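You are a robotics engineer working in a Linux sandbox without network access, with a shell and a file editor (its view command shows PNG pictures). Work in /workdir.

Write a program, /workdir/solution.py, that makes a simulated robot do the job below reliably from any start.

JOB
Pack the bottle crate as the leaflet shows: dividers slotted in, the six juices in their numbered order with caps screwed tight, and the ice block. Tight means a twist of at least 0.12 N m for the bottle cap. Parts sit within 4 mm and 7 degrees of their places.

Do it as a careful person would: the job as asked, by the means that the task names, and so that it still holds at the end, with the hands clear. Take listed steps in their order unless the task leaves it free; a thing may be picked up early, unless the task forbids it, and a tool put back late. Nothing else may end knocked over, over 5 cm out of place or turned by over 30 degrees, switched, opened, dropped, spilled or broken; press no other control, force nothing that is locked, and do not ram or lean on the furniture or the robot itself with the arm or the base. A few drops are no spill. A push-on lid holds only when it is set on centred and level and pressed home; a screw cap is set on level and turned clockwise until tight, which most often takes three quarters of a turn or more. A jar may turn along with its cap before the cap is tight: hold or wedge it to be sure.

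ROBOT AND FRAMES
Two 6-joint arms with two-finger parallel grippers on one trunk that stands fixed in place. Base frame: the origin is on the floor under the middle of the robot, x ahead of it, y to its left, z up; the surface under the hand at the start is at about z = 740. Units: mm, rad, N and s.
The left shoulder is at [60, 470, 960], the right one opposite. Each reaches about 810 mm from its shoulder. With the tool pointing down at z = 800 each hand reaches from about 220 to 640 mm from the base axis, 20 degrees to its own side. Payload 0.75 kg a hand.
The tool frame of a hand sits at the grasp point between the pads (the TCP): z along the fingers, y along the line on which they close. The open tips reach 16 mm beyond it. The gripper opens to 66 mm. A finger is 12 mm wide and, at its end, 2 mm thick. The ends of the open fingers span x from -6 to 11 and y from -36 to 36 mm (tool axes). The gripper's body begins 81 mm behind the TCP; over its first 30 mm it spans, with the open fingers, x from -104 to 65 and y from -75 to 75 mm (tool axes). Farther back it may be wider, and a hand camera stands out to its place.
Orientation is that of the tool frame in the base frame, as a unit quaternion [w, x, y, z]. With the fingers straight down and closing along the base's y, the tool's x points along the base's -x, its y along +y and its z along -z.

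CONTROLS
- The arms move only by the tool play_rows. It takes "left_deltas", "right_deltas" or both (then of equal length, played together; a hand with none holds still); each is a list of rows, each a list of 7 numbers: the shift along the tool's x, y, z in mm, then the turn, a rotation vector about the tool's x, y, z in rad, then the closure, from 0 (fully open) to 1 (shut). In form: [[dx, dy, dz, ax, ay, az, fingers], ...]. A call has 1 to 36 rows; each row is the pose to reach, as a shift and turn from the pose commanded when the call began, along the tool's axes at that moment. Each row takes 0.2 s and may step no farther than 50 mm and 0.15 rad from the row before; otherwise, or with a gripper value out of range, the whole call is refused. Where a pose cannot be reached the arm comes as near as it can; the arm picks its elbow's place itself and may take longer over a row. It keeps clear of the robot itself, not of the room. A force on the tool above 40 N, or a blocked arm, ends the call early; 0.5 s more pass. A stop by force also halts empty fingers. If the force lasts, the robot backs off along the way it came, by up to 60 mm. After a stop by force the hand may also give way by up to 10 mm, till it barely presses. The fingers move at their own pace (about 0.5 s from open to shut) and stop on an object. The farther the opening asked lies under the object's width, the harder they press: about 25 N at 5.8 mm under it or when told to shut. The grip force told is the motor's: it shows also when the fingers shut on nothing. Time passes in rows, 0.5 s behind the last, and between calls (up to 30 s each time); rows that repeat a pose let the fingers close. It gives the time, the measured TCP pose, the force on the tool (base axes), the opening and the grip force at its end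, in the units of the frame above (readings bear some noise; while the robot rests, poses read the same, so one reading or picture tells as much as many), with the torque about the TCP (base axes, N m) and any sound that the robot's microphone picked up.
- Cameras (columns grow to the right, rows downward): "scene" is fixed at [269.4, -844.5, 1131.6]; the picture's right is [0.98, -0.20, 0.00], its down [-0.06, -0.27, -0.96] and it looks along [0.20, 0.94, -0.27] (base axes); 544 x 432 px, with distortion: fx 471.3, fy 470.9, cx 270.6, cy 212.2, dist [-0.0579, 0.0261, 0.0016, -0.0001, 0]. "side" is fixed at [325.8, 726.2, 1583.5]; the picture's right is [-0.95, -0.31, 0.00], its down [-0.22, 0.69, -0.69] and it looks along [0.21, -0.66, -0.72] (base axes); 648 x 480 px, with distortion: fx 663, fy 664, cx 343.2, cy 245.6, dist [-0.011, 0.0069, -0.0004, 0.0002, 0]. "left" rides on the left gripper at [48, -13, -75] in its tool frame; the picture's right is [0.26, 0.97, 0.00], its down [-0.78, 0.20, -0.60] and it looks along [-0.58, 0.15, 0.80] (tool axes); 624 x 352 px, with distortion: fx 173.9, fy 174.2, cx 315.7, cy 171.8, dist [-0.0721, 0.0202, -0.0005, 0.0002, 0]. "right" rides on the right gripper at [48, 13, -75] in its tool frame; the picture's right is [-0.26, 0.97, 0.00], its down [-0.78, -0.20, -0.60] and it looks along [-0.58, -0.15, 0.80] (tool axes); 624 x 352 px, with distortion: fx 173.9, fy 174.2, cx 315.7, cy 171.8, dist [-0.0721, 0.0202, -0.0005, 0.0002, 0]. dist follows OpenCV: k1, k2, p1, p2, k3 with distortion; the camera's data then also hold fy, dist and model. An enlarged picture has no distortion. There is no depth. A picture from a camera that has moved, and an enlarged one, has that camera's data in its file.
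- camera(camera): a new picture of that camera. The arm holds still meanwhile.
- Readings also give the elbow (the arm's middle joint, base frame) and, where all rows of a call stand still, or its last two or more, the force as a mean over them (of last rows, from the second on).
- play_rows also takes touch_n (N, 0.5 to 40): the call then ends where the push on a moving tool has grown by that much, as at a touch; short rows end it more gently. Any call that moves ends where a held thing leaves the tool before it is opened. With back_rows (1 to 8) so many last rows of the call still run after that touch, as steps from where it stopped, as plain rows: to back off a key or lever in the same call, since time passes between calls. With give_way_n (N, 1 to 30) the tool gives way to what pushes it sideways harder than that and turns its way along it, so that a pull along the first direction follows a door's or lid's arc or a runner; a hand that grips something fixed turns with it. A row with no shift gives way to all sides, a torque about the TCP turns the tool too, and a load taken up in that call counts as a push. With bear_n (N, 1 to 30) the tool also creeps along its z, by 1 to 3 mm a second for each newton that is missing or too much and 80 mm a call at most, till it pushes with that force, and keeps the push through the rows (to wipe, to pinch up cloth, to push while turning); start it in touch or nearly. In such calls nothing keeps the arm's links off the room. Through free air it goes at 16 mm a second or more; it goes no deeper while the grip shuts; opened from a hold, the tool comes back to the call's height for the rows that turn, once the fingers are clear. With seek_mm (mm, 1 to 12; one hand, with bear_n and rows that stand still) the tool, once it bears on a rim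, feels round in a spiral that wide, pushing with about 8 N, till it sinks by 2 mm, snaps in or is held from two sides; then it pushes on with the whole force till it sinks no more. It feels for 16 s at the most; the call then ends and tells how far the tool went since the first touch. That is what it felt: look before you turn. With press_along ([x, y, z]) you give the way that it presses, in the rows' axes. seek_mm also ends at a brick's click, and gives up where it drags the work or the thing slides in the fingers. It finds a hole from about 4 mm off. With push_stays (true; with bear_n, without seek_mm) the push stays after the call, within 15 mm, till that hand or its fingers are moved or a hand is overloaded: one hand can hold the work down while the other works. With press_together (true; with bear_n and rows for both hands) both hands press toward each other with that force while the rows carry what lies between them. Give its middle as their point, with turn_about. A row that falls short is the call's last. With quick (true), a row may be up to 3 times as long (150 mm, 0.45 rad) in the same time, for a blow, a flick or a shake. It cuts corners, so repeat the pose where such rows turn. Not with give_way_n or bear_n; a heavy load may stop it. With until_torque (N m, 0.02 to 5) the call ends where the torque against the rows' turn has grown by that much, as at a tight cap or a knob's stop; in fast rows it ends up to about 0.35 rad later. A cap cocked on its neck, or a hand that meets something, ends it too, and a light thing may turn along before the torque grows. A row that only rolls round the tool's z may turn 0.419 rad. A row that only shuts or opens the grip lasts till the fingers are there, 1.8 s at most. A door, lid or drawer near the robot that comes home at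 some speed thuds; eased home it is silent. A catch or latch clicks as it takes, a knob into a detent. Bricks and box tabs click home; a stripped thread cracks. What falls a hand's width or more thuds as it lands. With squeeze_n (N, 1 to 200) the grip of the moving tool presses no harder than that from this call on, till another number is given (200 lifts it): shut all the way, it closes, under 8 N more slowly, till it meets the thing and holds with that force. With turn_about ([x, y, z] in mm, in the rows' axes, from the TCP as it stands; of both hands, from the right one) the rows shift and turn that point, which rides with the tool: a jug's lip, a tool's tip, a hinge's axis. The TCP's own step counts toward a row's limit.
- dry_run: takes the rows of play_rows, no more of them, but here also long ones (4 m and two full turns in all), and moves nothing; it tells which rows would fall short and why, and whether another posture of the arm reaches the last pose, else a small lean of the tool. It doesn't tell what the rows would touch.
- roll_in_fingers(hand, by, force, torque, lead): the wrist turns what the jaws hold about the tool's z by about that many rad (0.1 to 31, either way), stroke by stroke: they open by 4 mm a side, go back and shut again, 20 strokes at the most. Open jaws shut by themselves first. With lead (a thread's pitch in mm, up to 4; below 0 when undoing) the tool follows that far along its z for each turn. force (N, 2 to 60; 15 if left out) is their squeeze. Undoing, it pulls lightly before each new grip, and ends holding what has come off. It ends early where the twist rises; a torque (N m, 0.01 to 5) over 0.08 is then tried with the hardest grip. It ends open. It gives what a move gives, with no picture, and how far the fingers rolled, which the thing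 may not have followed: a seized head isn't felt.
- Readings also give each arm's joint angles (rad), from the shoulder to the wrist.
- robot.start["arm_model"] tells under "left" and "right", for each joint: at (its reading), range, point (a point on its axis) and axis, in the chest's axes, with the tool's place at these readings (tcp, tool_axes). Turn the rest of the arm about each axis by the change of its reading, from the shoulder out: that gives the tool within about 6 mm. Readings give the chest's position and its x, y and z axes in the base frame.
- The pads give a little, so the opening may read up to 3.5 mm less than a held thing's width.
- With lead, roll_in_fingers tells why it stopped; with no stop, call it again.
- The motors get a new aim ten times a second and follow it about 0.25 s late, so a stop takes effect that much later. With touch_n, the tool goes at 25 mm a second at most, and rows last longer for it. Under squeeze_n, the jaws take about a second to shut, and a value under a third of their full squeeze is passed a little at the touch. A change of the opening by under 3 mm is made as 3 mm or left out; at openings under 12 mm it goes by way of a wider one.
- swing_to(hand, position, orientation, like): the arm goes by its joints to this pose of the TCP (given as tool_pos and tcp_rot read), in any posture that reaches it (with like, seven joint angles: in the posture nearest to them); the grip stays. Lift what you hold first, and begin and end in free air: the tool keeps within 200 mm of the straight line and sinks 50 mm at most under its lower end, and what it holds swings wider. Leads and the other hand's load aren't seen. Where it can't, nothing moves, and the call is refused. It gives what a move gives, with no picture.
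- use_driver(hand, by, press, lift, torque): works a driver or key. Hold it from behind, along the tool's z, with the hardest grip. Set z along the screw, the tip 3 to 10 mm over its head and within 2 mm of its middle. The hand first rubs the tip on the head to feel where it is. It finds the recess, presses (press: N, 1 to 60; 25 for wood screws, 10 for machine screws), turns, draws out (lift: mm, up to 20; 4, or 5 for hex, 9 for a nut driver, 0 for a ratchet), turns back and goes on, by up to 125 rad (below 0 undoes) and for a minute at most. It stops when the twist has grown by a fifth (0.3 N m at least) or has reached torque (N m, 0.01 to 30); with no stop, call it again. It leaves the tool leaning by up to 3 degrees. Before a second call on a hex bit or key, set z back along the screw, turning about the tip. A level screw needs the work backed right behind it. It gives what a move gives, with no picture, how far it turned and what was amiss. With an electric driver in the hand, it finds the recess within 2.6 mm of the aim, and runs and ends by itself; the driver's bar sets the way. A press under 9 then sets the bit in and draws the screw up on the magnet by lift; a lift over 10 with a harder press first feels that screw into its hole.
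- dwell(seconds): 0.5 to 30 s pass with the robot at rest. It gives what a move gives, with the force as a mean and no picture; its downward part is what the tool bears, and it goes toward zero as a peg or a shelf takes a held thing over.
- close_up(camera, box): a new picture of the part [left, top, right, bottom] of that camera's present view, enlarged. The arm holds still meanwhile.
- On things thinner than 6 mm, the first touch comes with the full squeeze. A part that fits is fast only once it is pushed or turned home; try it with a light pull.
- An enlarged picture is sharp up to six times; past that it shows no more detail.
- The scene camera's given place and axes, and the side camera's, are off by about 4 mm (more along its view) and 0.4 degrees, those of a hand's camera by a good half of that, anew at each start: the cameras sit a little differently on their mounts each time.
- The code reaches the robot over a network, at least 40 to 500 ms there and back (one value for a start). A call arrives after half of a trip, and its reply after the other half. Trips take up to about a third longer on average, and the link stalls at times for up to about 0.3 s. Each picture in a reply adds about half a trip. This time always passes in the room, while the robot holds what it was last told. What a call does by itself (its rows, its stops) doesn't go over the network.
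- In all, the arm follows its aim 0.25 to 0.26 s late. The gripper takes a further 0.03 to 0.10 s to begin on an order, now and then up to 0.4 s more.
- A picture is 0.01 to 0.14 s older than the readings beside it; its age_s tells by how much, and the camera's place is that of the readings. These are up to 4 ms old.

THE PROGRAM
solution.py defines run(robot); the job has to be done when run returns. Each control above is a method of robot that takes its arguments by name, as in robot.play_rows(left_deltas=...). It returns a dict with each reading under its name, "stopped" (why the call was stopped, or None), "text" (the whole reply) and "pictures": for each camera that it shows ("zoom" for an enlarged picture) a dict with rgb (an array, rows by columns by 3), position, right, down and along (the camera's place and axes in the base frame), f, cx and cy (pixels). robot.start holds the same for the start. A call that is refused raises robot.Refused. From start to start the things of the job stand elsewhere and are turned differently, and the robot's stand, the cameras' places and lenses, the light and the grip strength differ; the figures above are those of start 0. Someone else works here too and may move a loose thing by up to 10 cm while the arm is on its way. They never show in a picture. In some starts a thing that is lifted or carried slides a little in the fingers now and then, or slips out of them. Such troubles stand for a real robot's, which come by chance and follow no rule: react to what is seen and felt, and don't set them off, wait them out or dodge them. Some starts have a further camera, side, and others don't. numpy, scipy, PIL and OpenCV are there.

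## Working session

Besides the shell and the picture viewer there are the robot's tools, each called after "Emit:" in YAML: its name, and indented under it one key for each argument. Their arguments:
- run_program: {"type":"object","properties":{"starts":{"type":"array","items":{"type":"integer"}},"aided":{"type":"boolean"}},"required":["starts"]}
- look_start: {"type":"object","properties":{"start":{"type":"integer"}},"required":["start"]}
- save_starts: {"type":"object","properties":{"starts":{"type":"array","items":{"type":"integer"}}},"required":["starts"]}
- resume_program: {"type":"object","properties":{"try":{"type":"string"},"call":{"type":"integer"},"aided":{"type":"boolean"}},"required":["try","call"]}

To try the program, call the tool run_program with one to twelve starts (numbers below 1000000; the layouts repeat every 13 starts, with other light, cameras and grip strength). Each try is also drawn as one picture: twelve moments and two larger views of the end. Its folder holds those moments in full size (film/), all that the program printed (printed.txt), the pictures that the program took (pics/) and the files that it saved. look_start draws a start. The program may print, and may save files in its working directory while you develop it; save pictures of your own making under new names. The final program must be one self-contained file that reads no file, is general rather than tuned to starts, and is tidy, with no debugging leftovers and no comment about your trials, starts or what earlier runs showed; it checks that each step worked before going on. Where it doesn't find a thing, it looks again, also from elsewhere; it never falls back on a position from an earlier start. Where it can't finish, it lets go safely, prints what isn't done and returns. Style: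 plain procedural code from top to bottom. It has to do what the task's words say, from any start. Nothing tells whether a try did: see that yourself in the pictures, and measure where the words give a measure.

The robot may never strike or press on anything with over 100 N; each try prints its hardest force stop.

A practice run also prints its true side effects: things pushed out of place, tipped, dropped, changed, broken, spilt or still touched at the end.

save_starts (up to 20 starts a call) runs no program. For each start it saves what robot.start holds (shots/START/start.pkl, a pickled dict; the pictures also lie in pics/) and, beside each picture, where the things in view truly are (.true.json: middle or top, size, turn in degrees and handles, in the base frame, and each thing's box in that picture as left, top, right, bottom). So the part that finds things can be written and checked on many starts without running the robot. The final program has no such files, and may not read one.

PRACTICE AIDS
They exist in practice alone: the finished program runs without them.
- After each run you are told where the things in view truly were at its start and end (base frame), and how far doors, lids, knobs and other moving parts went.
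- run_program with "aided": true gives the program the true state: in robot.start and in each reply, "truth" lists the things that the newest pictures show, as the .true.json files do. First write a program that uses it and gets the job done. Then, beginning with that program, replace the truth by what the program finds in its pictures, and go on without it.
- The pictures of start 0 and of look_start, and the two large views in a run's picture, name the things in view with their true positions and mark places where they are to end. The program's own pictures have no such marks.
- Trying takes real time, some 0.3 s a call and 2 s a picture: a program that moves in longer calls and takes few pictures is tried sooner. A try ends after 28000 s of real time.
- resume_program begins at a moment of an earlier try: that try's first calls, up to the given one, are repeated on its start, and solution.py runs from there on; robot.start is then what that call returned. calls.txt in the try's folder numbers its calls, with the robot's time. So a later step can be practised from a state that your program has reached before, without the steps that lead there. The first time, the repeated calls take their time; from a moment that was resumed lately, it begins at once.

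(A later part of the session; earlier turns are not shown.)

```bash
cd /workdir; cat src/pz_job.py
```

```text
# ---------------------------------------------------------------- the steps of the job

RIM = HEIGHT["crate"] - FLOOR
RISE = {"long": RIM + 8, "short": RIM + 8, "bottle": 138.0, "ice": 142.0, "cap": 142.0}
SEARCH = ((0, 0, 0), (0, 0, 0), (0, 0, 0), (0, 1.3, 0), (0, -1.3, 0), (0, 0, 1), (0, 0, -1), (1.3, 0, 0), (-1.3, 0, 0))
AIM = {"long": 0.9, "short": 0.9, "bottle": 1.3, "ice": 1.3, "cap": 2.5}


def awkwardness(crate, slack=0.0):
    """How hard a crate in this pose is to pack; None if the hands can't do it."""
    divider_hand = nearest_hand(world["rack"]["T"][:3, 3])
    cells, ice = seat_places(crate, "bottle"), seat_places(crate, "ice")
    slots = [] if all(map(packed, DIVIDERS)) else seat_places(crate, "long") + seat_places(crate, "short")
    if (corners(dict(kind="crate", T=crate))[:, 0].min() < PLATFORM[0] + 35 - slack
            or any(reach_to(nearest_hand(p), p) > UPRIGHT_REACH - 10 + slack for p in cells + ice)
            or any(reach_to(divider_hand, p) > UPRIGHT_REACH + slack for p in slots)):
        return None
    cost = sum(np.clip((reach_to(nearest_hand(world[name]["T"][:3, 3]), p) - 560) / 120, 0, 1.2) ** 2 for name, p in zip(BOTTLES, cells))
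    able = {hand: sum(reach_to(hand, p) < UPRIGHT_REACH - 10 for p in cells) for hand in SIDE}
    return cost + 2 * sum(max(sum(nearest_hand(world[name]["T"][:3, 3]) == hand for name in CAPS) - able[hand], 0) for hand in SIDE)


def clear_and_slide(name, handle, options):
    """Slide a thing to the best of the goals, after setting aside what is in the way."""

    def examine(option):
        near = obstacles(swept(name, option["goal"]), around(name), 12)
        return None if near is None or gap_to_clutter(swept(name, option["goal"])) < 10 else 1.5 * len(near)

    for option in itertools.islice(best_first(options, examine), 15):
        goal = option["goal"]
        plan = with_room(name, lambda: plan_slide(name, handle, goal), goal if name == "crate" else world["crate"]["T"])
        if plan:
            return slide_thing(plan)
    raise Trouble(f"the {name} can't be brought within reach")


def bring_crate_near():
    start = level(world["crate"]["T"])
    if awkwardness(start, 15 if packed("long") else 10) is not None:
        return
    options = []
    for x, y, _ in table_grid((380, 0), (100, 200), 20):
        for turn in np.radians([0, -15, 15, -30, 30, -45, 45, -60, 60]):
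            goal = upright(x, y, TABLE, yaw_of(start) + turn)
            cost = awkwardness(goal)
            if cost is not None:
                options.append(dict(goal=goal, cost=cost + abs(turn) + norm(goal[:3, 3] - start[:3, 3]) / 200))
    clear_and_slide("crate", "crate", options)


def seats_for(name, seat):
    turns = {"bottle": 4, "cap": 12}.get(world[name]["kind"], 2)
    return [seat @ upright(0, 0, 0, 2 * PI * k / turns) for k in range(turns)]


def bring_rack_near():
    """Slide the rack till the dividers in it can be taken with the fingers square on them."""
    start, hand = level(world["rack"]["T"]), nearest_hand(world["rack"]["T"][:3, 3])
    inside = [thing for thing in world.values() if thing.get("base") == "rack"]
    world["rack"].setdefault("home", start)
    options = []
    for x, y, _ in table_grid(start[:2, 3], (180, 180), 12):
        for turn in np.radians([0, -12, 12, -24, 24]):
            goal = upright(x, y, TABLE, yaw_of(start) + turn)
            far = goal @ max(inside, key=lambda thing: reach_to(hand, thing["T"][:3, 3]))["seat"]
            if 520 < reach_to(hand, far[:3, 3]) < 670:
                leans = [lean for lean in LEANS[:3] for heading in (0, PI)
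                         if reach_to(hand, wrist_of(far @ pinch((0, 0, 48), heading, lean))) < REACH - 22]
                if leans:
                    options.append(dict(goal=goal, cost=norm(goal[:3, 3] - start[:3, 3]) / 60 + abs(turn) + 2 * leans[0]))
    clear_and_slide("rack", min(inside, key=lambda thing: reach_to(hand, thing["T"][:3, 3]))["name"], options)


def rack_displacement():
    """How far the rack stands from where it was taken, as a share of what is still tidy."""
    now, home = level(world["rack"]["T"]), world["rack"].get("home", level(world["rack"]["T"]))
    return max(norm(now[:3, 3] - home[:3, 3]) / 44, angle_between(now, home) / (26 * DEG))


def return_rack():
    for _ in range(2):
        rack, away = world["rack"], rack_displacement()
        plans = (plan_slide("rack", "rack", between(rack["home"], level(rack["T"]), share / away)) for share in (0.2, 0.45, 0.7, 0.85) if away > 1)
        plan = next((plan for plan in plans if plan and not plan["obstacles"]), None)
        if plan:
            slide_thing(plan)


# ---------------------------------------------------------------- putting things in

def seat_pose(hand, base, seat):
    """Where the held thing is to be; a cap keeps the turn about its axis that it has."""
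    T, held = world[base]["T"] @ seat, held_things()[0]
    return T @ upright(0, 0, 0, yaw_of(inv(T) @ held["T"])) if held["kind"] == "cap" else T


def off_seat(hand, base, seat):
    return inv(seat_pose(hand, base, seat)) @ held_things()[0]["T"]


def hold_at(hand, base, seat):
    return tool_for(hand, seat_pose(hand, base, seat))


def check_held(hand, base):
    for _ in range(2):
        if measure_held(hand, True, None if base == "crate" else base):
            return
        carry(hand, raised(tool(hand), 6), 6)
    raise Trouble(f"the {arms[hand]['held']} was not seen in the fingers")


def line_up(hand, base, seat, within):
    """Hold the thing at this seat in the air, by what both cameras see."""
    for _ in range(4):
        check_held(hand, base)
        D = off_seat(hand, base, seat)
        foot = corners(dict(held_things()[0], T=np.eye(4)))[::2]
        error = np.abs(apply(D, foot) - foot).max(0)
        trace("line up", D[:3, 3], rotvec(D) / DEG)  #DBG
        if error[:2].max() < within and error[2] < 2 + within and angle_between(D, np.eye(4)) < within * 1.5 * DEG:
            return
        goal = hold_at(hand, base, seat)
        carry(hand, goal, 8)
        settle(hand, goal, 0.5 * within, 2)


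def lower(hand, base, seat, step):
    """Bring the held thing to the seat; tells how far it stays above it."""
    goal = hold_at(hand, base, seat)
    carry(hand, goal, step, False)
    trace("lowered", seat[2, 3], tool(hand)[:3, 3] - goal[:3, 3], link["now"][hand + "_contact_force"])  #DBG
    return tool(hand)[2, 3] - goal[2, 3]


def foot_over(hand, seat):
    """The corners of the held thing's foot in the frame of this seat, as the cameras show them."""
    check_held(hand, "crate")
    foot = corners(dict(held_things()[0], T=off_seat(hand, "crate", seat)))[::2]
    trace("entered", foot[:, 2].max(), foot.mean(0), foot[:2].mean(0), foot[2:].mean(0))  #DBG
    return foot


def pass_rim(hand, seat):
    """Lower the held thing a little way into the crate; tells whether it got in, and along which way to try it next."""
    if arms[hand]["held"] not in DIVIDERS:
        entry = raised(seat, RIM - 13)
        return lower(hand, "crate", entry, 5) <= 4 and foot_over(hand, entry)[:, 2].max() < 5, 0.0
    entry = raised(seat, RIM - 10)
    lower(hand, "crate", entry, 5)
    foot = foot_over(hand, entry)
    high, low = foot[foot[:, 2].argmax()], foot[foot[:, 2].argmin()]
    one_end_on_rim = high[2] > 7.8 and low[2] < high[2] - 3
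    return high[2] < 4 and np.abs(foot[:, 1]).max() < 7, -np.sign(high[0]) * one_end_on_rim


def ease_down(hand, seat, drop):
    """Lower the held thing from below the rim to its seat in short steps; tells whether nothing held it up."""
    heights = np.linspace(RIM - 13, drop - 2, 4 if drop else 5)[1:]
    return all(lower(hand, "crate", raised(seat, height), 6) < 5 + max(2 - height, 0) / 2 for height in heights)


def enter(hand, plan):
    """Line the held thing up over its seat in the crate and ease it in; where it catches, try a little to each side."""
    kind, seat, along = world[plan["name"]]["kind"], plan["seat"], 0.0
    for x, y, turn in SEARCH:
        aim = seat @ upright(x + along, y, 0, turn * DEG)
        line_up(hand, "crate", raised(aim, RIM + 8), AIM[kind])
        arms[hand]["plan"]["entered"], way = pass_rim(hand, aim)
        if arms[hand]["plan"]["entered"] and ease_down(hand, aim, plan["drop"]):
            return
        trace("CAUGHT", way)  #DBG
        arms[hand]["plan"]["entered"], along = False, np.clip(along + 1.2 * way, -3, 3)
        carry(hand, within_reach(hand, raised(tool(hand), RIM + 12 - off_seat(hand, "crate", seat)[2, 3])), 8, False)
    raise Trouble(f"the {plan['name']} does not go in")


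def seat_error(hand, name, seat):
    """How a thing that was let go in the crate lies in the frame of its seat; None if it is not seen there."""
    thing = dict(world[name], slack=(2, 2, 6, 0.05, 0.05, 0.1))
    points = THING_BALLS[thing["kind"]][::2, :3]
    views = look_into_crate(hand, apply(thing["T"], points[points[:, 2] > 50]))
    guesses = [world["crate"]["T"] @ raised(seat, z) for z in (0, 6, 12)]
    thing = best_fit(views, thing, guesses, in_the_way(name), ((6, 5, 4, 3, 2.5),))
    refine_together(views, [thing])
    D = inv(world["crate"]["T"] @ seat) @ thing["T"]
    trace("seated", name, len(views), D[:3, 3], rotvec(D) / DEG, thing["score"], thing["count"], thing["spread"][:3], truth_error(thing))  #DBG
    return D if thing["score"] > 0.8 * GOOD[thing["kind"]] else None


def plan_into_crate(name, seat):
    kind = world[name]["kind"]
    plan = plan_move(name, seats_for(name, world["crate"]["T"] @ seat), RISE[kind], max_drop=24 if kind == "ice" else 0)
    return plan and dict(plan, seat=inv(world["crate"]["T"]) @ plan["goal"])


def note_packed(name, seat):
    world[name].update(base="crate", seat=seat)
    put_down(name, world["crate"]["T"] @ seat)


def press_home(hand, name, seat, error):
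    """Push a divider or the ice block down with the shut fingers, near its higher end."""
    kind = world[name]["kind"]
    top = world["crate"]["T"] @ seat @ shift(-math.copysign(0.25 * HALF_LENGTH[kind], error[0, 2]), 0, HEIGHT[kind])
    things, rise = others_than(name), error[2, 3] + 15
    for lean, heading in itertools.product(LEANS[:3], np.radians([90, 270, 0, 180])):
        goal = top @ tool_at((0, 0, 0), heading, lean) @ shift(-FINGER_X, 0, -TIP)
        if strain(hand, (goal, raised(goal, rise + 45))) is not None and gap_to_things(coming_to(hand, goal, 0), things) > 1.5:
            set_fingers(hand, 0)
            travel(hand, raised(goal, rise + 45))
            slide(hand, raised(goal, rise), 15)
            settle(hand, raised(goal, rise))
            slide(hand, raised(goal, -6), 4, False)
            slide(hand, raised(goal, rise + 45), 15)
            set_fingers(hand, OPENING)
            return


def put_in_crate(plan):
    name, hand, seat = plan["name"], plan["hand"], plan["seat"]
    kind = world[name]["kind"]
    travel(hand, hold_at(hand, "crate", raised(seat, RISE[kind])))
    if RISE[kind] > RIM + 8:
        line_up(hand, "crate", raised(seat, RISE[kind]), 4.0)
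        lower(hand, "crate", raised(seat, RIM + 8), 15)
    enter(hand, plan)
    note_packed(let_go(hand, 6 if plan["drop"] else 10), seat)
    set_fingers(hand, OPENING)
    for _ in range(2):
        error = seat_error(hand, name, seat)
        if error is None or kind == "bottle" or error[2, 3] + HALF_LENGTH[kind] * abs(error[0, 2]) < 3.5:
            break
        trace("PRESS HOME", name)  #DBG
        press_home(hand, name, seat, error)


# ---------------------------------------------------------------- screwing caps on

CAP_ON, CAP_TIGHT, CAP_HOLD = 119.0, 115.5, 19.0
LEAD, THREAD = 0.47, 7.5
PRESS = 3.0
ROLL = 2.65
WRIST_STIFFNESS = 8.5
TIGHT = 0.28
WEDGED = 19.5 * DEG
HOOK = 18 * DEG


def roll_of(hand):
    """The wrist's angle, clockwise from above."""
    return -SIDE[hand] * joints(hand)[5]


def twist(hand, angle, sink=0.0):
    """Push the tool so far down, then turn it clockwise; tells the torque against it."""
    aim = arms[hand]["aim"] @ shift(0, 0, sink)
    steps = int(abs(angle) / 0.39) + 1
    stopped = play(hand, ([aim] if sink else []) + [aim @ upright(0, 0, 0, angle * min(i + 1, steps) / steps) for i in range(steps + 1)])
    if stopped:
        raise Trouble(f"the {hand} hand was stopped while turning: {stopped}")
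    lag = -SIDE[hand] * (inverse(hand, arms[hand]["aim"], np.inf)[5] - link["now"][hand + "_joint angles"][6])
    return (WRIST_STIFFNESS * lag + link["now"][hand + "_moment"][2]) / 2


def over_cap(hand, bottle, turned):
    """The tool's pose over the middle of the bottle's cell, at the height of a cap that was turned so far."""
    height = max(CAP_ON - LEAD * turned, CAP_TIGHT) + CAP_HOLD
    return tool_at(apply(world["crate"]["T"], (*CELLS[BOTTLES.index(bottle) + 1], FLOOR + height)), yaw_of(tool(hand) @ pose(rot_y(PI))))


def regrip(hand, bottle, turned):
    """With the fingers open round the cap, wind the wrist back and grip it."""
    set_fingers(hand, THICKNESS["cap"] + 12)
    settle(hand, over_cap(hand, bottle, turned), 2.0, 2)
    twist(hand, -ROLL - roll_of(hand))
    settle(hand, over_cap(hand, bottle, turned), 1.0)
    trace("centred", tool(hand)[:3, 3] - over_cap(hand, bottle, turned)[:3, 3])  #DBG
    take_hold(hand, cap_of(bottle), THICKNESS["cap"])


def tighten(hand, bottle, turned):
    """Turn the cap till it is tight; tells by how much, or None if it never gets tight."""
    torques = [0.0]
    for _ in range(60):
        step = 0.1 if torques[-1] > 0.13 else 0.3 if 6.2 < turned < 12 else 1.05 if turned < 6.2 else 0.6
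        if roll_of(hand) + step > ROLL + 0.1 or (turned < 6.2 and roll_of(hand) > ROLL - 0.6):
            regrip(hand, bottle, turned)
        torques.append(twist(hand, step, LEAD * step * (turned < THREAD)))
        turned += step
        if torques[-1] > TIGHT or min(torques[-4:]) > 0.19:
            trace("tight", turned, np.round(torques, 2).tolist(), "z", tool(hand)[2, 3], link["now"][hand + "_contact_force"])  #DBG
            return turned
    return None


def straighten(hand):
    """A bottle turns along with its cap till it wedges in its cell; turn it back. Tells whether the cap stayed tight."""
    square = roll_of(hand) - WEDGED
    torques = twist(hand, -0.5 * WEDGED - 0.04), twist(hand, square - roll_of(hand))
    trace("straighten", np.round(torques, 2).tolist())  #DBG
    return min(torques) > -0.13


def cap_height(hand, bottle):
    """How high the cap sits on its bottle, as the cameras show it; None if they don't."""
    cap = dict(world[cap_of(bottle)], slack=(2, 2, 3, 0.01, 0.01, 0.01))
    views = look_into_crate(hand, apply(world[bottle]["T"], np.vstack([ring(24, (70, 90)), ring(CAP_RADIUS, (115, 135))])))
    standing = fit_standing(views, bottle, np.radians([0, -10, 10]))
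    cap = best_fit(views, cap, [raised(standing["T"], CAP_TIGHT + z) for z in (0, 3)], in_the_way(cap["name"]), ((6, 5, 4, 3, 2.5),))
    refine_together(views, [standing, cap])
    height = (inv(standing["T"]) @ cap["T"])[2, 3]
    trace("capped", bottle, len(views), height, cap["score"], standing["score"], truth_error(cap), truth_error(standing), truth_error(world["crate"]))  #DBG
    return height if cap["score"] > 0.8 * GOOD["cap"] and standing["score"] > 0.8 * GOOD["bottle"] else None


def plan_cap(bottle, cap, hand):
    return plan_move(cap, seats_for(cap, raised(level(world[bottle]["T"], TABLE + FLOOR), CAP_ON)), 35, max_lean=0.01, hands=[hand])


def hook_over(hand, bottle):
    """Tip the cap, catch the neck with its low edge, level it about that edge and press it down."""
    top = seat_pose(hand, bottle, shift(0, 0, HEIGHT["bottle"]))
    low = top[:3, :3].T @ tool(hand)[:3, 1] * (1, 1, 0)
    low *= math.copysign(1 / norm(low), top[:3, :3] @ low @ (SHOULDER[hand] - top[:3, 3]))
    axis = cross(np.array([0, 0, 1.0]), low)

    def edge_at(out, z, tilt):
        return tool_for(hand, top @ pose(rot(tilt * axis), (NECK_RADIUS + 1 + out) * low + (0, 0, z)) @ shift(*-(NECK_RADIUS + 1) * low))

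    stages = [edge_at(4, 5, HOOK), edge_at(3.5, -3, HOOK), edge_at(-2.5, -4.5, HOOK), edge_at(-3.5, -6, 0.7 * HOOK), edge_at(-3, -7, 0.2 * HOOK),
              edge_at(0, CAP_ON - HEIGHT["bottle"] - PRESS, 0)]
    carry(hand, stages[0], 8)
    settle(hand, stages[0], 1.0, 2)
    for stage in stages[1:]:
        carry(hand, stage, 3, False)
        trace("stage", tool(hand)[:3, 3] - stage[:3, 3], "low", top[:3, :3] @ low)  #DBG
    trace("hooked", tool(hand)[:3, 3] - stages[-1][:3, 3], link["now"][hand + "_contact_force"])  #DBG
    if not measure_held(hand, True, bottle):
        return tool(hand)[2, 3] - stages[-1][2, 3] < PRESS + 2
    D = off_seat(hand, bottle, shift(0, 0, CAP_ON))
    trace("sits", D[:3, 3], tilt_of(D) / DEG)  #DBG
    return D[2, 3] < 4 and tilt_of(D) < 9 * DEG and norm(D[:2, 3]) < 6


def wound_back(hand, T):
    """The tool's pose T, rolled so that the wrist has all its clockwise turn ahead."""
    return T @ upright(0, 0, 0, -ROLL + SIDE[hand] * inverse(hand, T, np.inf)[5])


def set_cap_on(plan, bottle):
    hand, cap, seat = plan["hand"], plan["name"], shift(0, 0, CAP_ON)
    pick(plan)
    travel(hand, wound_back(hand, tool_for(hand, raised(plan["goal"], 30))))
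    line_up(hand, bottle, raised(seat, 22), AIM["cap"])
    if not hook_over(hand, bottle):
        raise Trouble(f"the cap did not go on the {bottle}")
    arms[hand].update(held=None, grip=None)
    world[cap].update(base=bottle, seat=seat, T=world[bottle]["T"] @ seat, turned=0.6)
    twist(hand, 0.6)
    slide(hand, over_cap(hand, bottle, 2.0), free=False)


def grip_cap(hand, bottle, turned):
    """Come down on a cap that sits on its bottle and grip it."""
    set_fingers(hand, THICKNESS["cap"] + 12)
    slide(hand, over_cap(hand, bottle, turned), 10)
    regrip(hand, bottle, turned)


def screw_tight(hand, bottle):
    """Screw down the cap that the hand grips and leave the bottle square in its cell; in doubt, grip and try it again."""
    cap = world[cap_of(bottle)]
    for attempt in range(3):
        turned = tighten(hand, bottle, cap["turned"])
        if turned is None:
            raise Trouble(f"the cap of the {bottle} does not get tight")
        sure = straighten(hand) and (turned > THREAD or turned < cap["turned"] + 1.2)
        cap.update(turned=turned, seat=shift(0, 0, CAP_TIGHT), T=raised(world[bottle]["T"], CAP_TIGHT))
        set_fingers(hand, THICKNESS["cap"] + 12)
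        settle(hand, over_cap(hand, bottle, turned), 2.5, 1)
        slide(hand, within_reach(hand, raised(tool(hand), 45)), 15)
        set_fingers(hand, OPENING)
        height = cap_height(hand, bottle)
        if attempt == 2 or (sure and (attempt or (height is not None and height < CAP_TIGHT + 3))):
            break
        trace("RETIGHTEN", sure, height)  #DBG
        grip_cap(hand, bottle, turned)
    cap["tight"] = True


def go_back_to_cap(bottle):
    """Finish a cap that was set on but not seen to be tight."""
    hand, cap = nearest_hand(world[bottle]["T"][:3, 3]), world[cap_of(bottle)]
    travel(hand, wound_back(hand, tool_at(apply(cap["T"], (0, 0, CAP_HOLD + 45)))))
    look_into_crate(hand, corners(cap))
    grip_cap(hand, bottle, cap["turned"])
    screw_tight(hand, bottle)


# ---------------------------------------------------------------- the job

def packed(name):
    return world.get(name, {}).get("base") == "crate"


def cap_of(bottle):
    return next((name for name, thing in world.items() if thing.get("base") == bottle), None)


def capped(bottle):
    return world.get(cap_of(bottle), {}).get("tight", False)


def take_for_crate(name, seat):
    """Pick a thing up for its seat; if no hand can do both in one go, bring the thing nearer first."""
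    for last_try in (False, False, True):
        plan = with_room(name, lambda: plan_into_crate(name, seat), world["crate"]["T"])
        if plan or last_try:
            break
        if world[name].get("base") == "rack":
            bring_rack_near()
        else:
            set_aside(name, users_of(name, world["crate"]["T"]), world["crate"]["T"])
    if plan is None:
        raise Trouble(f"no hand can put the {name} in")
    pick(plan)
    return plan


def pack(name, seat):
    if not packed(name):
        put_in_crate(next((arm["plan"] for arm in arms.values() if arm["held"] == name), None) or take_for_crate(name, seat))
        checkpoint(name)  #DBG


def upright_hands(name):
    """The hands that reach a thing with their fingers straight down."""
    place, reach = world[name]["T"][:3, 3], UPRIGHT_REACH + 12 * (name in CAPS)
    return [hand for hand in SIDE if reach_to(hand, place) < reach] or [nearest_hand(place)]


def cap_next_bottle():
    """Cap the bottle and take the cap that leave the most choice for the rest."""

    def effort(choice):
        bottle, cap, hand = choice
        far = reach_to(hand, world[cap]["T"][:3, 3])
        return (5 * (far > UPRIGHT_REACH + 12) + 5 * (hand not in upright_hands(cap))
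                + len(upright_hands(bottle)) + 0.5 * len(upright_hands(cap)) + far / 1000)

    choices = sorted(((bottle, cap, hand) for bottle in BOTTLES if not cap_of(bottle) for hand in upright_hands(bottle)
                      for cap in CAPS if not world[cap].get("base")), key=effort)
    plans = ((plan_cap(*choice), choice) for choice in choices if effort(choice) < 5)
    bottle, cap, hand = next((choice for plan, choice in plans if plan and not plan["obstacles"]), choices[0])
    for last_try in (False, False, True):
        plan = with_room(cap, lambda: plan_cap(bottle, cap, hand), world["crate"]["T"])
        if plan or last_try:
            break
        set_aside(cap, [hand], world["crate"]["T"])
    if plan is None:
        raise Trouble(f"no hand can cap the {bottle}")
    set_cap_on(plan, bottle)
    screw_tight(hand, bottle)
    checkpoint(cap)  #DBG


def pack_crate():
    """All the steps that are not done yet, in the leaflet's order."""
    bring_crate_near()
    if len(empty_hands()) == 2:
        free_the_shut_in(world["crate"]["T"])
    for name, seat in zip(DIVIDERS, SEATS["long"] + SEATS["short"]):
        pack(name, seat)
    for name, (x, y) in zip(BOTTLES, CELLS.values()):
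        pack(name, shift(x, y, FLOOR))
    while not all(map(capped, BOTTLES)):
        loose = next((bottle for bottle in BOTTLES if cap_of(bottle) and not capped(bottle)), None)
        if loose:
            go_back_to_cap(loose)
        else:
            cap_next_bottle()
    pack("ice", SEATS["ice"][0])
    return_rack()


# ---------------------------------------------------------------- setbacks and the end

SETBACKS = 12


def back_off(hand):
    """Take a hand clear of the things: upward with what it holds, else with opened fingers."""
    arm = arms[hand]
    if arm["held"] and not still_holds(hand):
        world[arm["held"]]["lost"] = arm["plan"]
        arm.update(held=None, grip=None)
    if arm["held"]:
        foot = corners(held_things()[0])[:, 2].min()
        over_crate = gap_to_things(moved_balls(held_things()[0]["T"], THING_BALLS[held_things()[0]["kind"]]) * (1, 1, 0, 0) + (0, 0, TABLE, 0),
                                   [world["crate"]]) < 10
        clear = TABLE + (FLOOR + RISE[held_things()[0]["kind"]] if over_crate else LIFT)
        if foot < clear:
            slide(hand, within_reach(hand, raised(tool(hand), clear - foot)), 10)
        return
    if tool(hand)[2, 3] < TABLE + 180:
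        set_fingers(hand, width(hand) + 10)
        slide(hand, within_reach(hand, backed(tool(hand))), 15)
    set_fingers(hand, OPENING)


def put_back(hand):
    """Stand what the hand holds where it was taken, or else on the nearest free spot."""
    arm, origin = arms[hand], arms[hand]["plan"]["origin"]
    name, kind = arm["held"], world[arm["held"]]["kind"]
    if name in CAPS:
        arm["grip"] = arm["plan"]["grip"]["T"]
    spots = sorted(table_grid(origin[:2, 3], (240, 240), 24), key=lambda spot: norm(spot - origin[:3, 3]))[1:]
    for goal in [origin] + [upright(*spot, yaw_of(origin)) for spot in spots]:
        G, balls = tool_for(hand, goal), moved_balls(goal, THING_BALLS[kind])
        if strain(hand, (raised(G, -2), raised(G, 25))) is None or too_heavy(hand, shift(*0.03 * (SHOULDER[hand] - G[:3, 3])) @ G, name):
            continue
        free = goal is origin or min(gap_to_things(np.vstack([balls, coming_to(hand, G, OPENING)]), others_than()), gap_to_clutter(balls)) > 15
        if free and find_way(hand, joints(hand), raised(G, 25), loaded_fingers(width(hand), kind, arm["grip"]), others_than()):
            set_down(hand, goal)
            set_fingers(hand, OPENING)
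            return
    raise Trouble(f"there is no spot for the {name}")


def recover():
    """Free the hands, but for a divider that can't be stood on the table, and find all things anew."""
    for hand in SIDE:
        back_off(hand)
    for hand, arm in arms.items():
        if arm["held"] and arm["held"] not in DIVIDERS:
            put_back(hand)
    for name in list(world):
        plan = world[name].pop("lost", None)
        if plan and "seat" in plan and plan.get("entered"):
            note_packed(name, plan["seat"])
    look_again()
    checkpoint("recovered")  #DBG


def finish():
    for hand in SIDE:
        try:
            back_off(hand)
            if arms[hand]["held"]:
                put_back(hand)
            travel(hand, resting_pose(hand))
        except Exception as trouble:
            print(f"The {hand} hand stays where it is: {trouble}.")
    undone = ([f"the {name} is not in the crate" for name in DIVIDERS + BOTTLES + ["ice"] if not packed(name)]
              + [f"the {name} has no tight cap" for name in BOTTLES if not capped(name)]
              + ["the rack is not back in its place"] * ("rack" in world and rack_displacement() > 1.1))
    print("Not done: " + "; ".join(undone) + "." if undone else "The crate is packed.")


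def run(robot):
    connect(robot)
    for setback in range(SETBACKS):
        try:
            if "crate" not in world:
                look_round()
                checkpoint("survey")  #DBG
            else:
                recover()
            pack_crate()
            break
        except Exception as trouble:
            print(f"Setback: {trouble}.")
            trace("SETBACK", repr(trouble), [f.name + str(f.lineno) for f in _tb.extract_tb(trouble.__traceback__)][2:])  #DBG
            checkpoint("setback")  #DBG
    finish()
```

```bash
cd /workdir; cat src/pc_hands.py src/pb_grip.py
```

```text
# ---------------------------------------------------------------- picking up and setting down

def approach(hand, name, grip):
    """Bring the open fingers round a thing, by a last look at it."""
    before = world[name]["T"]
    if width(hand) < OPENING - 3:
        set_fingers(hand, OPENING)
    travel(hand, backed(before @ grip["approach"]))
    if not look_at(hand, name):
        raise gone(name)
    T = world[name]["T"]
    turn = yaw_of(before) if world[name]["kind"] in ("bottle", "cap") else yaw_of(T)
    anchor = apply(grip["approach"], (0, 0, PAD))
    goal = pose(rot_z(turn), apply(T, anchor) - rot_z(turn) @ anchor) @ grip["approach"]
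    arms[hand]["closure"] = 1 - grip["opening"] / OPENING
    slide(hand, backed(goal, 0.6 * BACK_OFF), 12)
    free = not slide(hand, goal, 12) and (inv(goal) @ tool(hand))[2, 3] > -6
    if free:
        settle(hand, goal, 1.0, 2)
    if not free or norm(tool(hand)[:3, 3] - goal[:3, 3]) > 6:
        raise Trouble(f"the fingers met something at the {name}")
    trace("at grip", name, (inv(goal) @ tool(hand))[:3, 3], rotvec(inv(goal) @ tool(hand)) / DEG)  #DBG


def take_hold(hand, name, thickness):
    if name in BOTTLES:
        for spare in (8, 4, 0):
            set_fingers(hand, thickness + spare)
    opening = set_fingers(hand, 0)
    trace("shut", name, opening, link["now"][hand + "_grip_force"])  #DBG
    if not max(thickness - 5, 0.4) < opening < thickness + 6:
        raise gone(name)


def pick(plan):
    hand, name, grip = plan["hand"], plan["name"], plan["grip"]
    approach(hand, name, grip)
    thing = world[name]
    held = inv(thing["T"]) @ tool(hand) @ inv(grip["approach"]) @ grip["T"]
    take_hold(hand, name, THICKNESS[thing["kind"]])
    thing.pop("base", None)
    held = held @ shift(0, -(held[:3, 3] @ held[:3, 1]), 0)
    origin = level(shift(*plan["draw"]) @ tool(hand) @ inv(held), thing["T"][2, 3])
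    arms[hand].update(held=name, grip=held, plan=dict(plan, origin=origin))
    if plan["draw"].any():
        carry(hand, raised(shift(*plan["draw"]) @ tool(hand), 14), 6, False)
        trace("drawn", tool(hand)[:3, 3] - (origin @ held)[:3, 3], link["now"][hand + "_contact_force"])  #DBG
    carry(hand, within_reach(hand, raised(tool(hand), LIFT)), 10)


def carry(hand, goal, step, free=True):
    stopped = slide(hand, goal, step, free)
    if stopped:
        raise Trouble(f"the {arms[hand]['held']} was held up: {stopped}")


def tool_for(hand, T):
    return T @ arms[hand]["grip"]


def let_go(hand, spare):
    """Open the fingers and draw the hand back."""
    name = arms[hand]["held"]
    held_things()
    arms[hand].update(held=None, grip=None)
    set_fingers(hand, width(hand) + spare)
    slide(hand, within_reach(hand, backed(tool(hand), 45)), 15)
    return name


def set_down(hand, goal):
    """Stand what the hand holds on the table."""
    travel(hand, tool_for(hand, raised(goal, 25)))
    if arms[hand]["held"] not in CAPS:
        measure_held(hand)
    carry(hand, tool_for(hand, raised(goal, 8)), 12)
    carry(hand, tool_for(hand, raised(goal, -2)), 4, False)
    trace("set down", arms[hand]["held"], held_things()[0]["T"])  #DBG
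    name = let_go(hand, 16)
    put_down(name, level(world[name]["T"]))


UPRIGHT_REACH = 568.0


def reach_to(hand, point):
    return norm((np.asarray(point) - SHOULDER[hand])[:2])


def nearest_hand(point):
    return min(SIDE, key=lambda hand: reach_to(hand, point))


def seat_places(crate, kind):
    if kind in SEATS:
        return [apply(crate, seat[:3, 3]) for seat in SEATS[kind]]
    return [apply(crate, (x, y, 0)) for x, y in CELLS.values()]


def users_of(name, crate):
    """The hands that can put this thing into a crate in that pose."""
    places = seat_places(crate, world[name]["kind"])
    if name in BOTTLES:
        place = places[BOTTLES.index(name)]
        return [hand for hand in SIDE if reach_to(hand, place) < 640 or hand == nearest_hand(place)]
    if name in CAPS:
        return [hand for hand in SIDE if sum(reach_to(hand, p) < UPRIGHT_REACH for p in places) > 2] or list(SIDE)
    return [min(SIDE, key=lambda hand: sum(reach_to(hand, p) for p in places))]


def with_room(name, planner, crate):
    """The planner's plan for a thing, once all that is in its way has been set aside."""
    world[name]["waiting"] = True
    try:
        for _ in range(8):
            plan = planner()
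            if plan is None or not plan["obstacles"]:
                return plan
            first = plan["obstacles"][0]
            set_aside(first, users_of(first, crate), crate, plan["balls"])
        return None
    finally:
        world[name]["waiting"] = False


def room_to_take(thing, hands, crate, max_lean=1.0):
    """Whether one of the hands gets at the thing with the crate in this pose and full."""
    full = [dict(kind="crate", T=crate)] + [dict(kind="bottle", T=crate @ shift(x, y, FLOOR + 4)) for x, y in CELLS.values()]
    for hand, grip in itertools.product(hands, GRIPS[thing["kind"]]):
        T = thing["T"] @ grip["approach"]
        if lean_of(T) <= max_lean and strain(hand, (T, backed(T))) is not None:
            balls = coming_to(hand, T, grip["opening"])
            if min(gap_to_things(balls, full + [world["rack"]]), gap_to_room(balls)) > 7:
                return True
    return False


def set_aside(name, users, crate, keep_clear=np.zeros((0, 4))):
    """Move a thing to a free spot, away from the crate's place, where one of these hands can take it from straight above, or else nearer to them."""
    thing, others = world[name], others_than(name) + [dict(name="place", kind="crate", T=crate)]
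    radius = {"cap": 48, "bottle": 52, "ice": 74}[thing["kind"]]
    here, near_spots, half_way = thing["T"][:3, 3], [], []
    for spot in table_grid((450, 0), (200, 460), 20):
        reach = min(reach_to(hand, spot) for hand in users)
        stretch = min(max(reach_to(hand, spot), reach_to(hand, here) - 30) for hand in SIDE)
        option = dict(spot=spot, reach=reach, cost=norm(spot - here) / 400 + max(reach - 510, 0) / 100 + max(stretch - 590, 0) / 80)
        if reach > 270 and stretch < 760 and spot[0] > PLATFORM[0] + radius + 15 and norm(spot - here) > 40:
            if reach < 565:
                near_spots.append(option)
            elif reach < min(690, min(reach_to(hand, here) for hand in users) - 50):
                half_way.append(option)

    def examine(option):
        column = np.array([(*option["spot"][:2], TABLE + z, 0) for z in (8, 60, HEIGHT[thing["kind"]]) if z <= HEIGHT[thing["kind"]]])
        gap = min(gap_to_things(column, others, 200), gap_to_clutter(column), gap_between_arms(column, keep_clear) if len(keep_clear) else 200)
        max_lean = 0.01 if name in CAPS and option["reach"] < 565 else 1.0
        if gap > radius and room_to_take(dict(thing, T=upright(*option["spot"], yaw_of(thing["T"]))), users, crate, max_lean):
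            return max(radius + 25 - gap, 0) / 100
        return None

    def planner(spots):
        best = None
        for tried, option in enumerate(itertools.islice(best_first(spots, examine), 40)):
            plan = plan_move(name, [upright(*option["spot"], yaw_of(thing["T"]) + turn) for turn in np.radians(np.arange(0, 360, 45))], 25)
            best = plan if plan and (best is None or len(plan["obstacles"]) < len(best["obstacles"])) else best
            if best and (not best["obstacles"] or tried > 3):
                break
        return best

    plan = with_room(name, lambda: planner(near_spots) or planner(half_way), crate)
    if plan is None:
        raise NoRoom(f"there is no spot for the {name}")
    pick(plan)
    set_down(plan["hand"], plan["goal"])


def free_the_shut_in(crate):
    """Set aside what no hand would get at once the crate is in this pose and full."""
    for thing in others_than():
        if is_loose(thing) and not room_to_take(thing, SIDE, crate):
            with contextlib.suppress(NoRoom):
                set_aside(thing["name"], users_of(thing["name"], crate), crate)


# ---------------------------------------------------------------- sliding the crate and the rack

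def swept(name, goal):
    """Balls that cover a thing, and what it holds, on its way to the goal."""
    start = world[name]["T"]
    balls = np.vstack([moved_balls(inv(start) @ thing["T"], THING_BALLS[thing["kind"]][::2])
                       for thing in world.values() if name in (thing["name"], thing.get("base"))])
    n = int(max(norm(goal[:3, 3] - start[:3, 3]) / 25, angle_between(start, goal) / 0.2)) + 1
    return np.vstack([moved_balls(between(start, goal, (i + 1) / n), balls) for i in range(n)])


def around(name):
    return [thing for thing in others_than(name) if thing.get("base") != name]


def tilted(grip, angle):
    """A grip tipped over the edge that it pinches."""
    along = cross(grip[:3, 1], np.array([0, 0, 1.0]))
    return nudge(grip, np.r_[0, 0, 0, angle * along], apply(grip, (0, 0, PAD)))


def plan_slide(name, handle, goal):
    """How to slide a thing to the goal by a grip on the handle, which is the thing itself or stands in it."""
    start, options, body = world[name]["T"], [], swept(name, goal)
    kind, offset = world[handle]["kind"], inv(start) @ world[handle]["T"]
    tilts = np.radians([0, -6, 6] + ([-12, 12, -18, 18, -24, 24] if name == "rack" else []))
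    for hand in empty_hands():
        for grip in GRIPS[kind]:
            ends = [next((a for a in tilts if strain(hand, (T @ tilted(grip["T"], a), backed(T @ tilted(grip["T"], a)))) is not None), None)
                    for T in (start @ offset, goal @ offset)]
            if None not in ends:
                poses = [between(start, goal, f) @ offset @ tilted(grip["T"], ends[0] + f * (ends[1] - ends[0])) for f in np.linspace(0, 1, 9)]
                effort = strain(hand, poses)
                if effort is not None and np.abs(np.diff([inverse(hand, T) for T in poses], axis=0)).max() < 1:
                    lever = norm(apply(offset @ grip["T"], (0, 0, PAD))[:2])
                    options.append(dict(hand=hand, name=name, handle=handle, goal=goal, poses=poses, cost=grip["cost"] + effort + lever / 200 + 5 * np.abs(ends).sum(),
                                        grip=dict(grip, approach=tilted(grip["T"], ends[0]), opening=grip["opening"] + 20 * abs(ends[0]))))

    def examine(option):
        hand, fingers = option["hand"], finger_balls(option["grip"]["opening"])
        own = [thing for thing in world.values() if name in (thing["name"], thing.get("base"))]
        room = crowding(coming_to(hand, option["poses"][0], option["grip"]["opening"]), own)
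        balls = np.vstack([arm_balls(hand, inverse(hand, T), fingers) for T in option["poses"] + [backed(option["poses"][i], 50) for i in (0, -1)]])
        near = obstacles(np.vstack([balls, body]), around(name), 9)
        option.update(obstacles=near, balls=np.vstack([balls, body]))
        return None if room is None or near is None or gap_to_room(balls) < 8 else room[0] + 1.5 * len(near)

    return next(best_first(options, examine), None)


def slide_thing(plan):
    hand, name, handle = plan["hand"], plan["name"], plan["handle"]
    trace("slide", name, handle, hand, plan["goal"], "lean", lean_of(plan["poses"][0]) / DEG, lean_of(plan["poses"][-1]) / DEG)  #DBG
    make_room(hand, [inverse(hand, T) for T in plan["poses"]])
    approach(hand, handle, plan["grip"])
    take_hold(hand, handle, THICKNESS[world[handle]["kind"]])
    error = shift(*(tool(hand)[:3, 3] - plan["poses"][0][:3, 3]))
    poses = [tool(hand)] + [within_reach(hand, error @ T) for T in plan["poses"][1:]]
    path = joint_path(hand, joints(hand), [(A, B, yaw_of(B @ inv(A))) for A, B in zip(poses, poses[1:])], 12.0)
    stopped = follow(hand, path, False) if path else "out of reach"
    trace("slid", stopped, (inv(poses[-1]) @ tool(hand))[:3, 3], width(hand))  #DBG
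    set_fingers(hand, plan["grip"]["opening"])
    slide(hand, within_reach(hand, backed(tool(hand))), 15)
    put_down(name, plan["goal"])
    set_fingers(hand, OPENING)
    if not look_at(hand, name):
        raise gone(name)


# ---------------------------------------------------------------- choosing grips
# A grip is the tool's pose in the thing's frame. The fingers come at it "askew" only where
# the arm can't do better; the thing then turns to fit as they shut.

THICKNESS = {"bottle": 27.0, "cap": 33.0, "ice": 22.0, "long": 4.0, "short": 4.0, "crate": 8.0, "rack": 17.0}
SPARE = {"bottle": 22.0, "cap": 16.0, "ice": 20.0, "long": 20.0, "short": 20.0, "crate": 18.0, "rack": 12.0}
BACK_OFF = 65.0
LIFT = 30.0
LEANS = np.radians([0, 12, 24, 35, 45, 54])


def pinch(point, heading, lean, aside=FINGER_X):
    return tool_at(point, heading, lean) @ shift(-aside, 0, -PAD)


def new_grip(kind, T, cost, askew=None):
    return dict(T=T, approach=T if askew is None else askew, cost=cost, opening=THICKNESS[kind] + SPARE[kind] if askew is None else OPENING)


def edge_grips(kind, frame, places, z):
    """Grips on the top edge of a plate that stands along the frame's x."""
    return [new_grip(kind, frame @ pinch((x, 0, z - 2 * lean), heading, s * lean), lean + lean ** 2 + abs(x) / 150 + 0.3 * (s < 0))
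            for x in places for heading in (0, PI) for lean in LEANS for s in ((1, -1) if lean else (1,))]


def round_grips(kind, tips, ahead, aside):
    """Grips from all sides that have the lowest corner of the fingertips at this height."""
    return [new_grip(kind, pose(rot_z(heading)) @ pinch((ahead * math.sin(lean), 0, tips + 6 * math.cos(lean) + 8 * math.sin(lean)), 0, lean,
                                                      FINGER_X if lean else aside), lean + lean ** 2)
            for heading in np.radians(np.arange(0, 360, 15)) for lean in LEANS]


GRIPS = {"bottle": round_grips("bottle", 110.5, 4.0, FINGER_X), "cap": round_grips("cap", 3.0, 2.0, 1.2),
         "long": edge_grips("long", np.eye(4), (0, -50, 50), 48), "short": edge_grips("short", np.eye(4), (0, -28, 28), 48),
         "ice": edge_grips("ice", np.eye(4), (0, -20, 20), 79),
         "crate": [grip for frame, places in ((shift(0, -58, 0), (-72, -16, 40)), (shift(0, 58, 0), (-72, -16, 40)),
                                              (upright(-102, 0, 0, PI / 2), (-28, 28)), (upright(102, 0, 0, PI / 2), (-25, 0, 25)))
                   for grip in edge_grips("crate", frame, places, 52)],
         "rack": [grip for y in (-36, 36) for grip in edge_grips("rack", shift(0, y, 0), (0, -30, 30), 16)]}
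GRIPS["ice"] += [new_grip("ice", pinch((x, 0, 74), heading, lean), 1 + lean + 2 * abs(skew), pinch((x, 0, 74), heading + skew, lean))
                 for x in (0, -20, 20) for heading in (0, PI) for lean in LEANS[2:] for skew in np.radians([-40, -27, -14, 14, 27, 40])]


def lean_of(T):
    return PI - tilt_of(T)


def raised(T, height):
    return shift(0, 0, height) @ T


def backed(T, distance=BACK_OFF):
    return T @ shift(0, 0, -distance)


def strain(hand, poses):
    """How awkward these tool poses are for the arm; None if it can't take one of them."""
    worst = 0.0
    for T in poses:
        q = inverse(hand, T, REACH - 3)
        if q is None:
            return None
        worst = max(worst, max(0.75 - q[2], 0) + max(0.6 - q[4], 0) + 0.1 * abs(q[5]) + 0.5 * max(abs(q[5]) - 2.2, 0) + 0.1 * abs(q[3]))
    return worst


def coming_to(hand, T, opening, back=BACK_OFF):
    """Balls that cover the arm while it comes to T along its fingers."""
    fingers = finger_balls(opening)
    return np.vstack([arm_balls(hand, inverse(hand, backed(T, d), np.inf), fingers) for d in (0, 8, 20, back)])


def is_loose(thing):
    return thing["kind"] in ("cap", "bottle", "ice") and not thing.get("base") and not thing.get("waiting")


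def obstacles(balls, things, gap):
    """The things that the balls come too near, the tall ones first; None if one of them can't be set aside."""
    near = sorted((thing for thing in things if gap_to_things(balls, [thing], gap) < gap), key=lambda thing: -HEIGHT[thing["kind"]])
    return [thing["name"] for thing in near] if all(map(is_loose, near)) else None


def crowding(balls, things):
    """The cost of the narrowest gap round the balls, and the things to be set aside first; None if there is no room."""
    near = obstacles(balls, things, 2.5)
    if near is None or gap_to_room(balls) < 2.5:
        return None
    gap = min(gap_to_things(balls, [thing for thing in things if thing["name"] not in near], 8.0), gap_to_room(balls))
    return 0.06 * (8 - gap) + 0.03 * max(15 - gap_to_clutter(balls), 0) + 2.0 * len(near), near


def best_first(options, examine):
    """Options in the order of their cost, where examine adds a cost that is slow to tell, or None to drop one."""
    heap = [(option["cost"], i, False) for i, option in enumerate(options)]
    heapq.heapify(heap)
    while heap:
        cost, i, examined = heapq.heappop(heap)
        extra = None if examined else examine(options[i])
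        if examined:
            yield dict(options[i], cost=cost)
        elif extra is not None:
            heapq.heappush(heap, (cost + extra, i, True))


def empty_hands(hands=SIDE):
    return [hand for hand in hands if not arms[hand]["held"]]


def drawing_in(hand, name, grip, things):
    """A shift along the table to where the arm can lift the thing, the balls on that way and what stands in it; or None."""
    T, kind, choices = world[name]["T"] @ grip["approach"], world[name]["kind"], []
    inward = (SHOULDER[hand] - T[:3, 3]) * (1, 1, 0)
    for turn in (0, 0.35, -0.35, 0.7, -0.7):
        steps = [d * rot_z(turn) @ inward / norm(inward) for d in range(0, 200, 10)]
        steps = steps[:1 + sum(too_heavy(hand, shift(*step) @ T, name) for step in steps)]
        if len(steps) == 1:
            return np.zeros(3), np.zeros((0, 4)), []
        path = [inverse(hand, shift(*step) @ T) for step in steps[1:]]
        if all(q is not None for q in path):
            balls = np.vstack([arm_balls(hand, q, loaded_fingers(THICKNESS[kind], kind, grip["T"])) for q in path])
            near = obstacles(balls, things, 7)
            if near is not None and gap_to_room(balls) > 2.5:
                choices.append((steps[-1], balls, near))
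    return min(choices, key=lambda choice: len(choice[2]), default=None)


def plan_move(name, goals, rise, max_lean=1.0, max_drop=0.0, hands=SIDE):
    """Hand, grip and goal for taking a thing to one of the goals from so high above it; None if there are none."""
    thing, others, options, starts = world[name], others_than(name), [], {}
    kind = thing["kind"]
    for hand in empty_hands(hands):
        for i, grip in enumerate(GRIPS[kind]):
            T = thing["T"] @ grip["approach"]
            first = strain(hand, (T, backed(T), raised(T, LIFT))) if lean_of(grip["T"]) <= max_lean else None
            for goal in goals if first is not None else ():
                G = goal @ grip["T"]
                second = strain(hand, (G, raised(G, rise), backed(G, 45)))
                if second is not None and not too_heavy(hand, G, name):
                    turn = abs(wrap(yaw_of(goal) - yaw_of(thing["T"])))
                    options.append(dict(name=name, hand=hand, grip=grip, key=(hand, i), goal=goal, cost=grip["cost"] + first + second + 0.05 * turn))

    def examine(option):
        hand, grip = option["hand"], option["grip"]
        if option["key"] not in starts:
            balls = coming_to(hand, thing["T"] @ grip["approach"], grip["opening"])
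            first = crowding(balls, others + [dict(thing, waiting=True)])
            starts[option["key"]] = balls, first, first and drawing_in(hand, name, grip, others)
        balls, first, drawn = starts[option["key"]]
        for drop in np.arange(0, max_drop + 1, 3.0) if drawn else ():
            at_goal = coming_to(hand, raised(option["goal"] @ grip["T"], drop), THICKNESS[kind] + (6 if drop else 10), 45)
            second = crowding(at_goal, others)
            if second:
                option.update(drop=drop, draw=drawn[0], obstacles=first[1] + drawn[2] + second[1], balls=np.vstack([balls, drawn[1], at_goal]))
                return first[0] + second[0] + 0.02 * drop + norm(drawn[0]) / 150 + 2.0 * len(drawn[2])
        return None

    for option in itertools.islice(best_first(options, examine), 12):
        hand, grip = option["hand"], option["grip"]
        lifted = inverse(hand, raised(shift(*option["draw"]) @ thing["T"] @ grip["approach"], LIFT))
        if lifted is not None and find_way(hand, lifted, raised(option["goal"] @ grip["T"], rise), loaded_fingers(THICKNESS[kind], kind, grip["T"]),
                    others_than(name, *option["obstacles"])):
            trace("plan", name, hand, "lean", lean_of(grip["T"]) / DEG, "cost", option["cost"], "drop", option["drop"], option["goal"], option["obstacles"], "draw", option["draw"])  #DBG
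            return option
    return None
```

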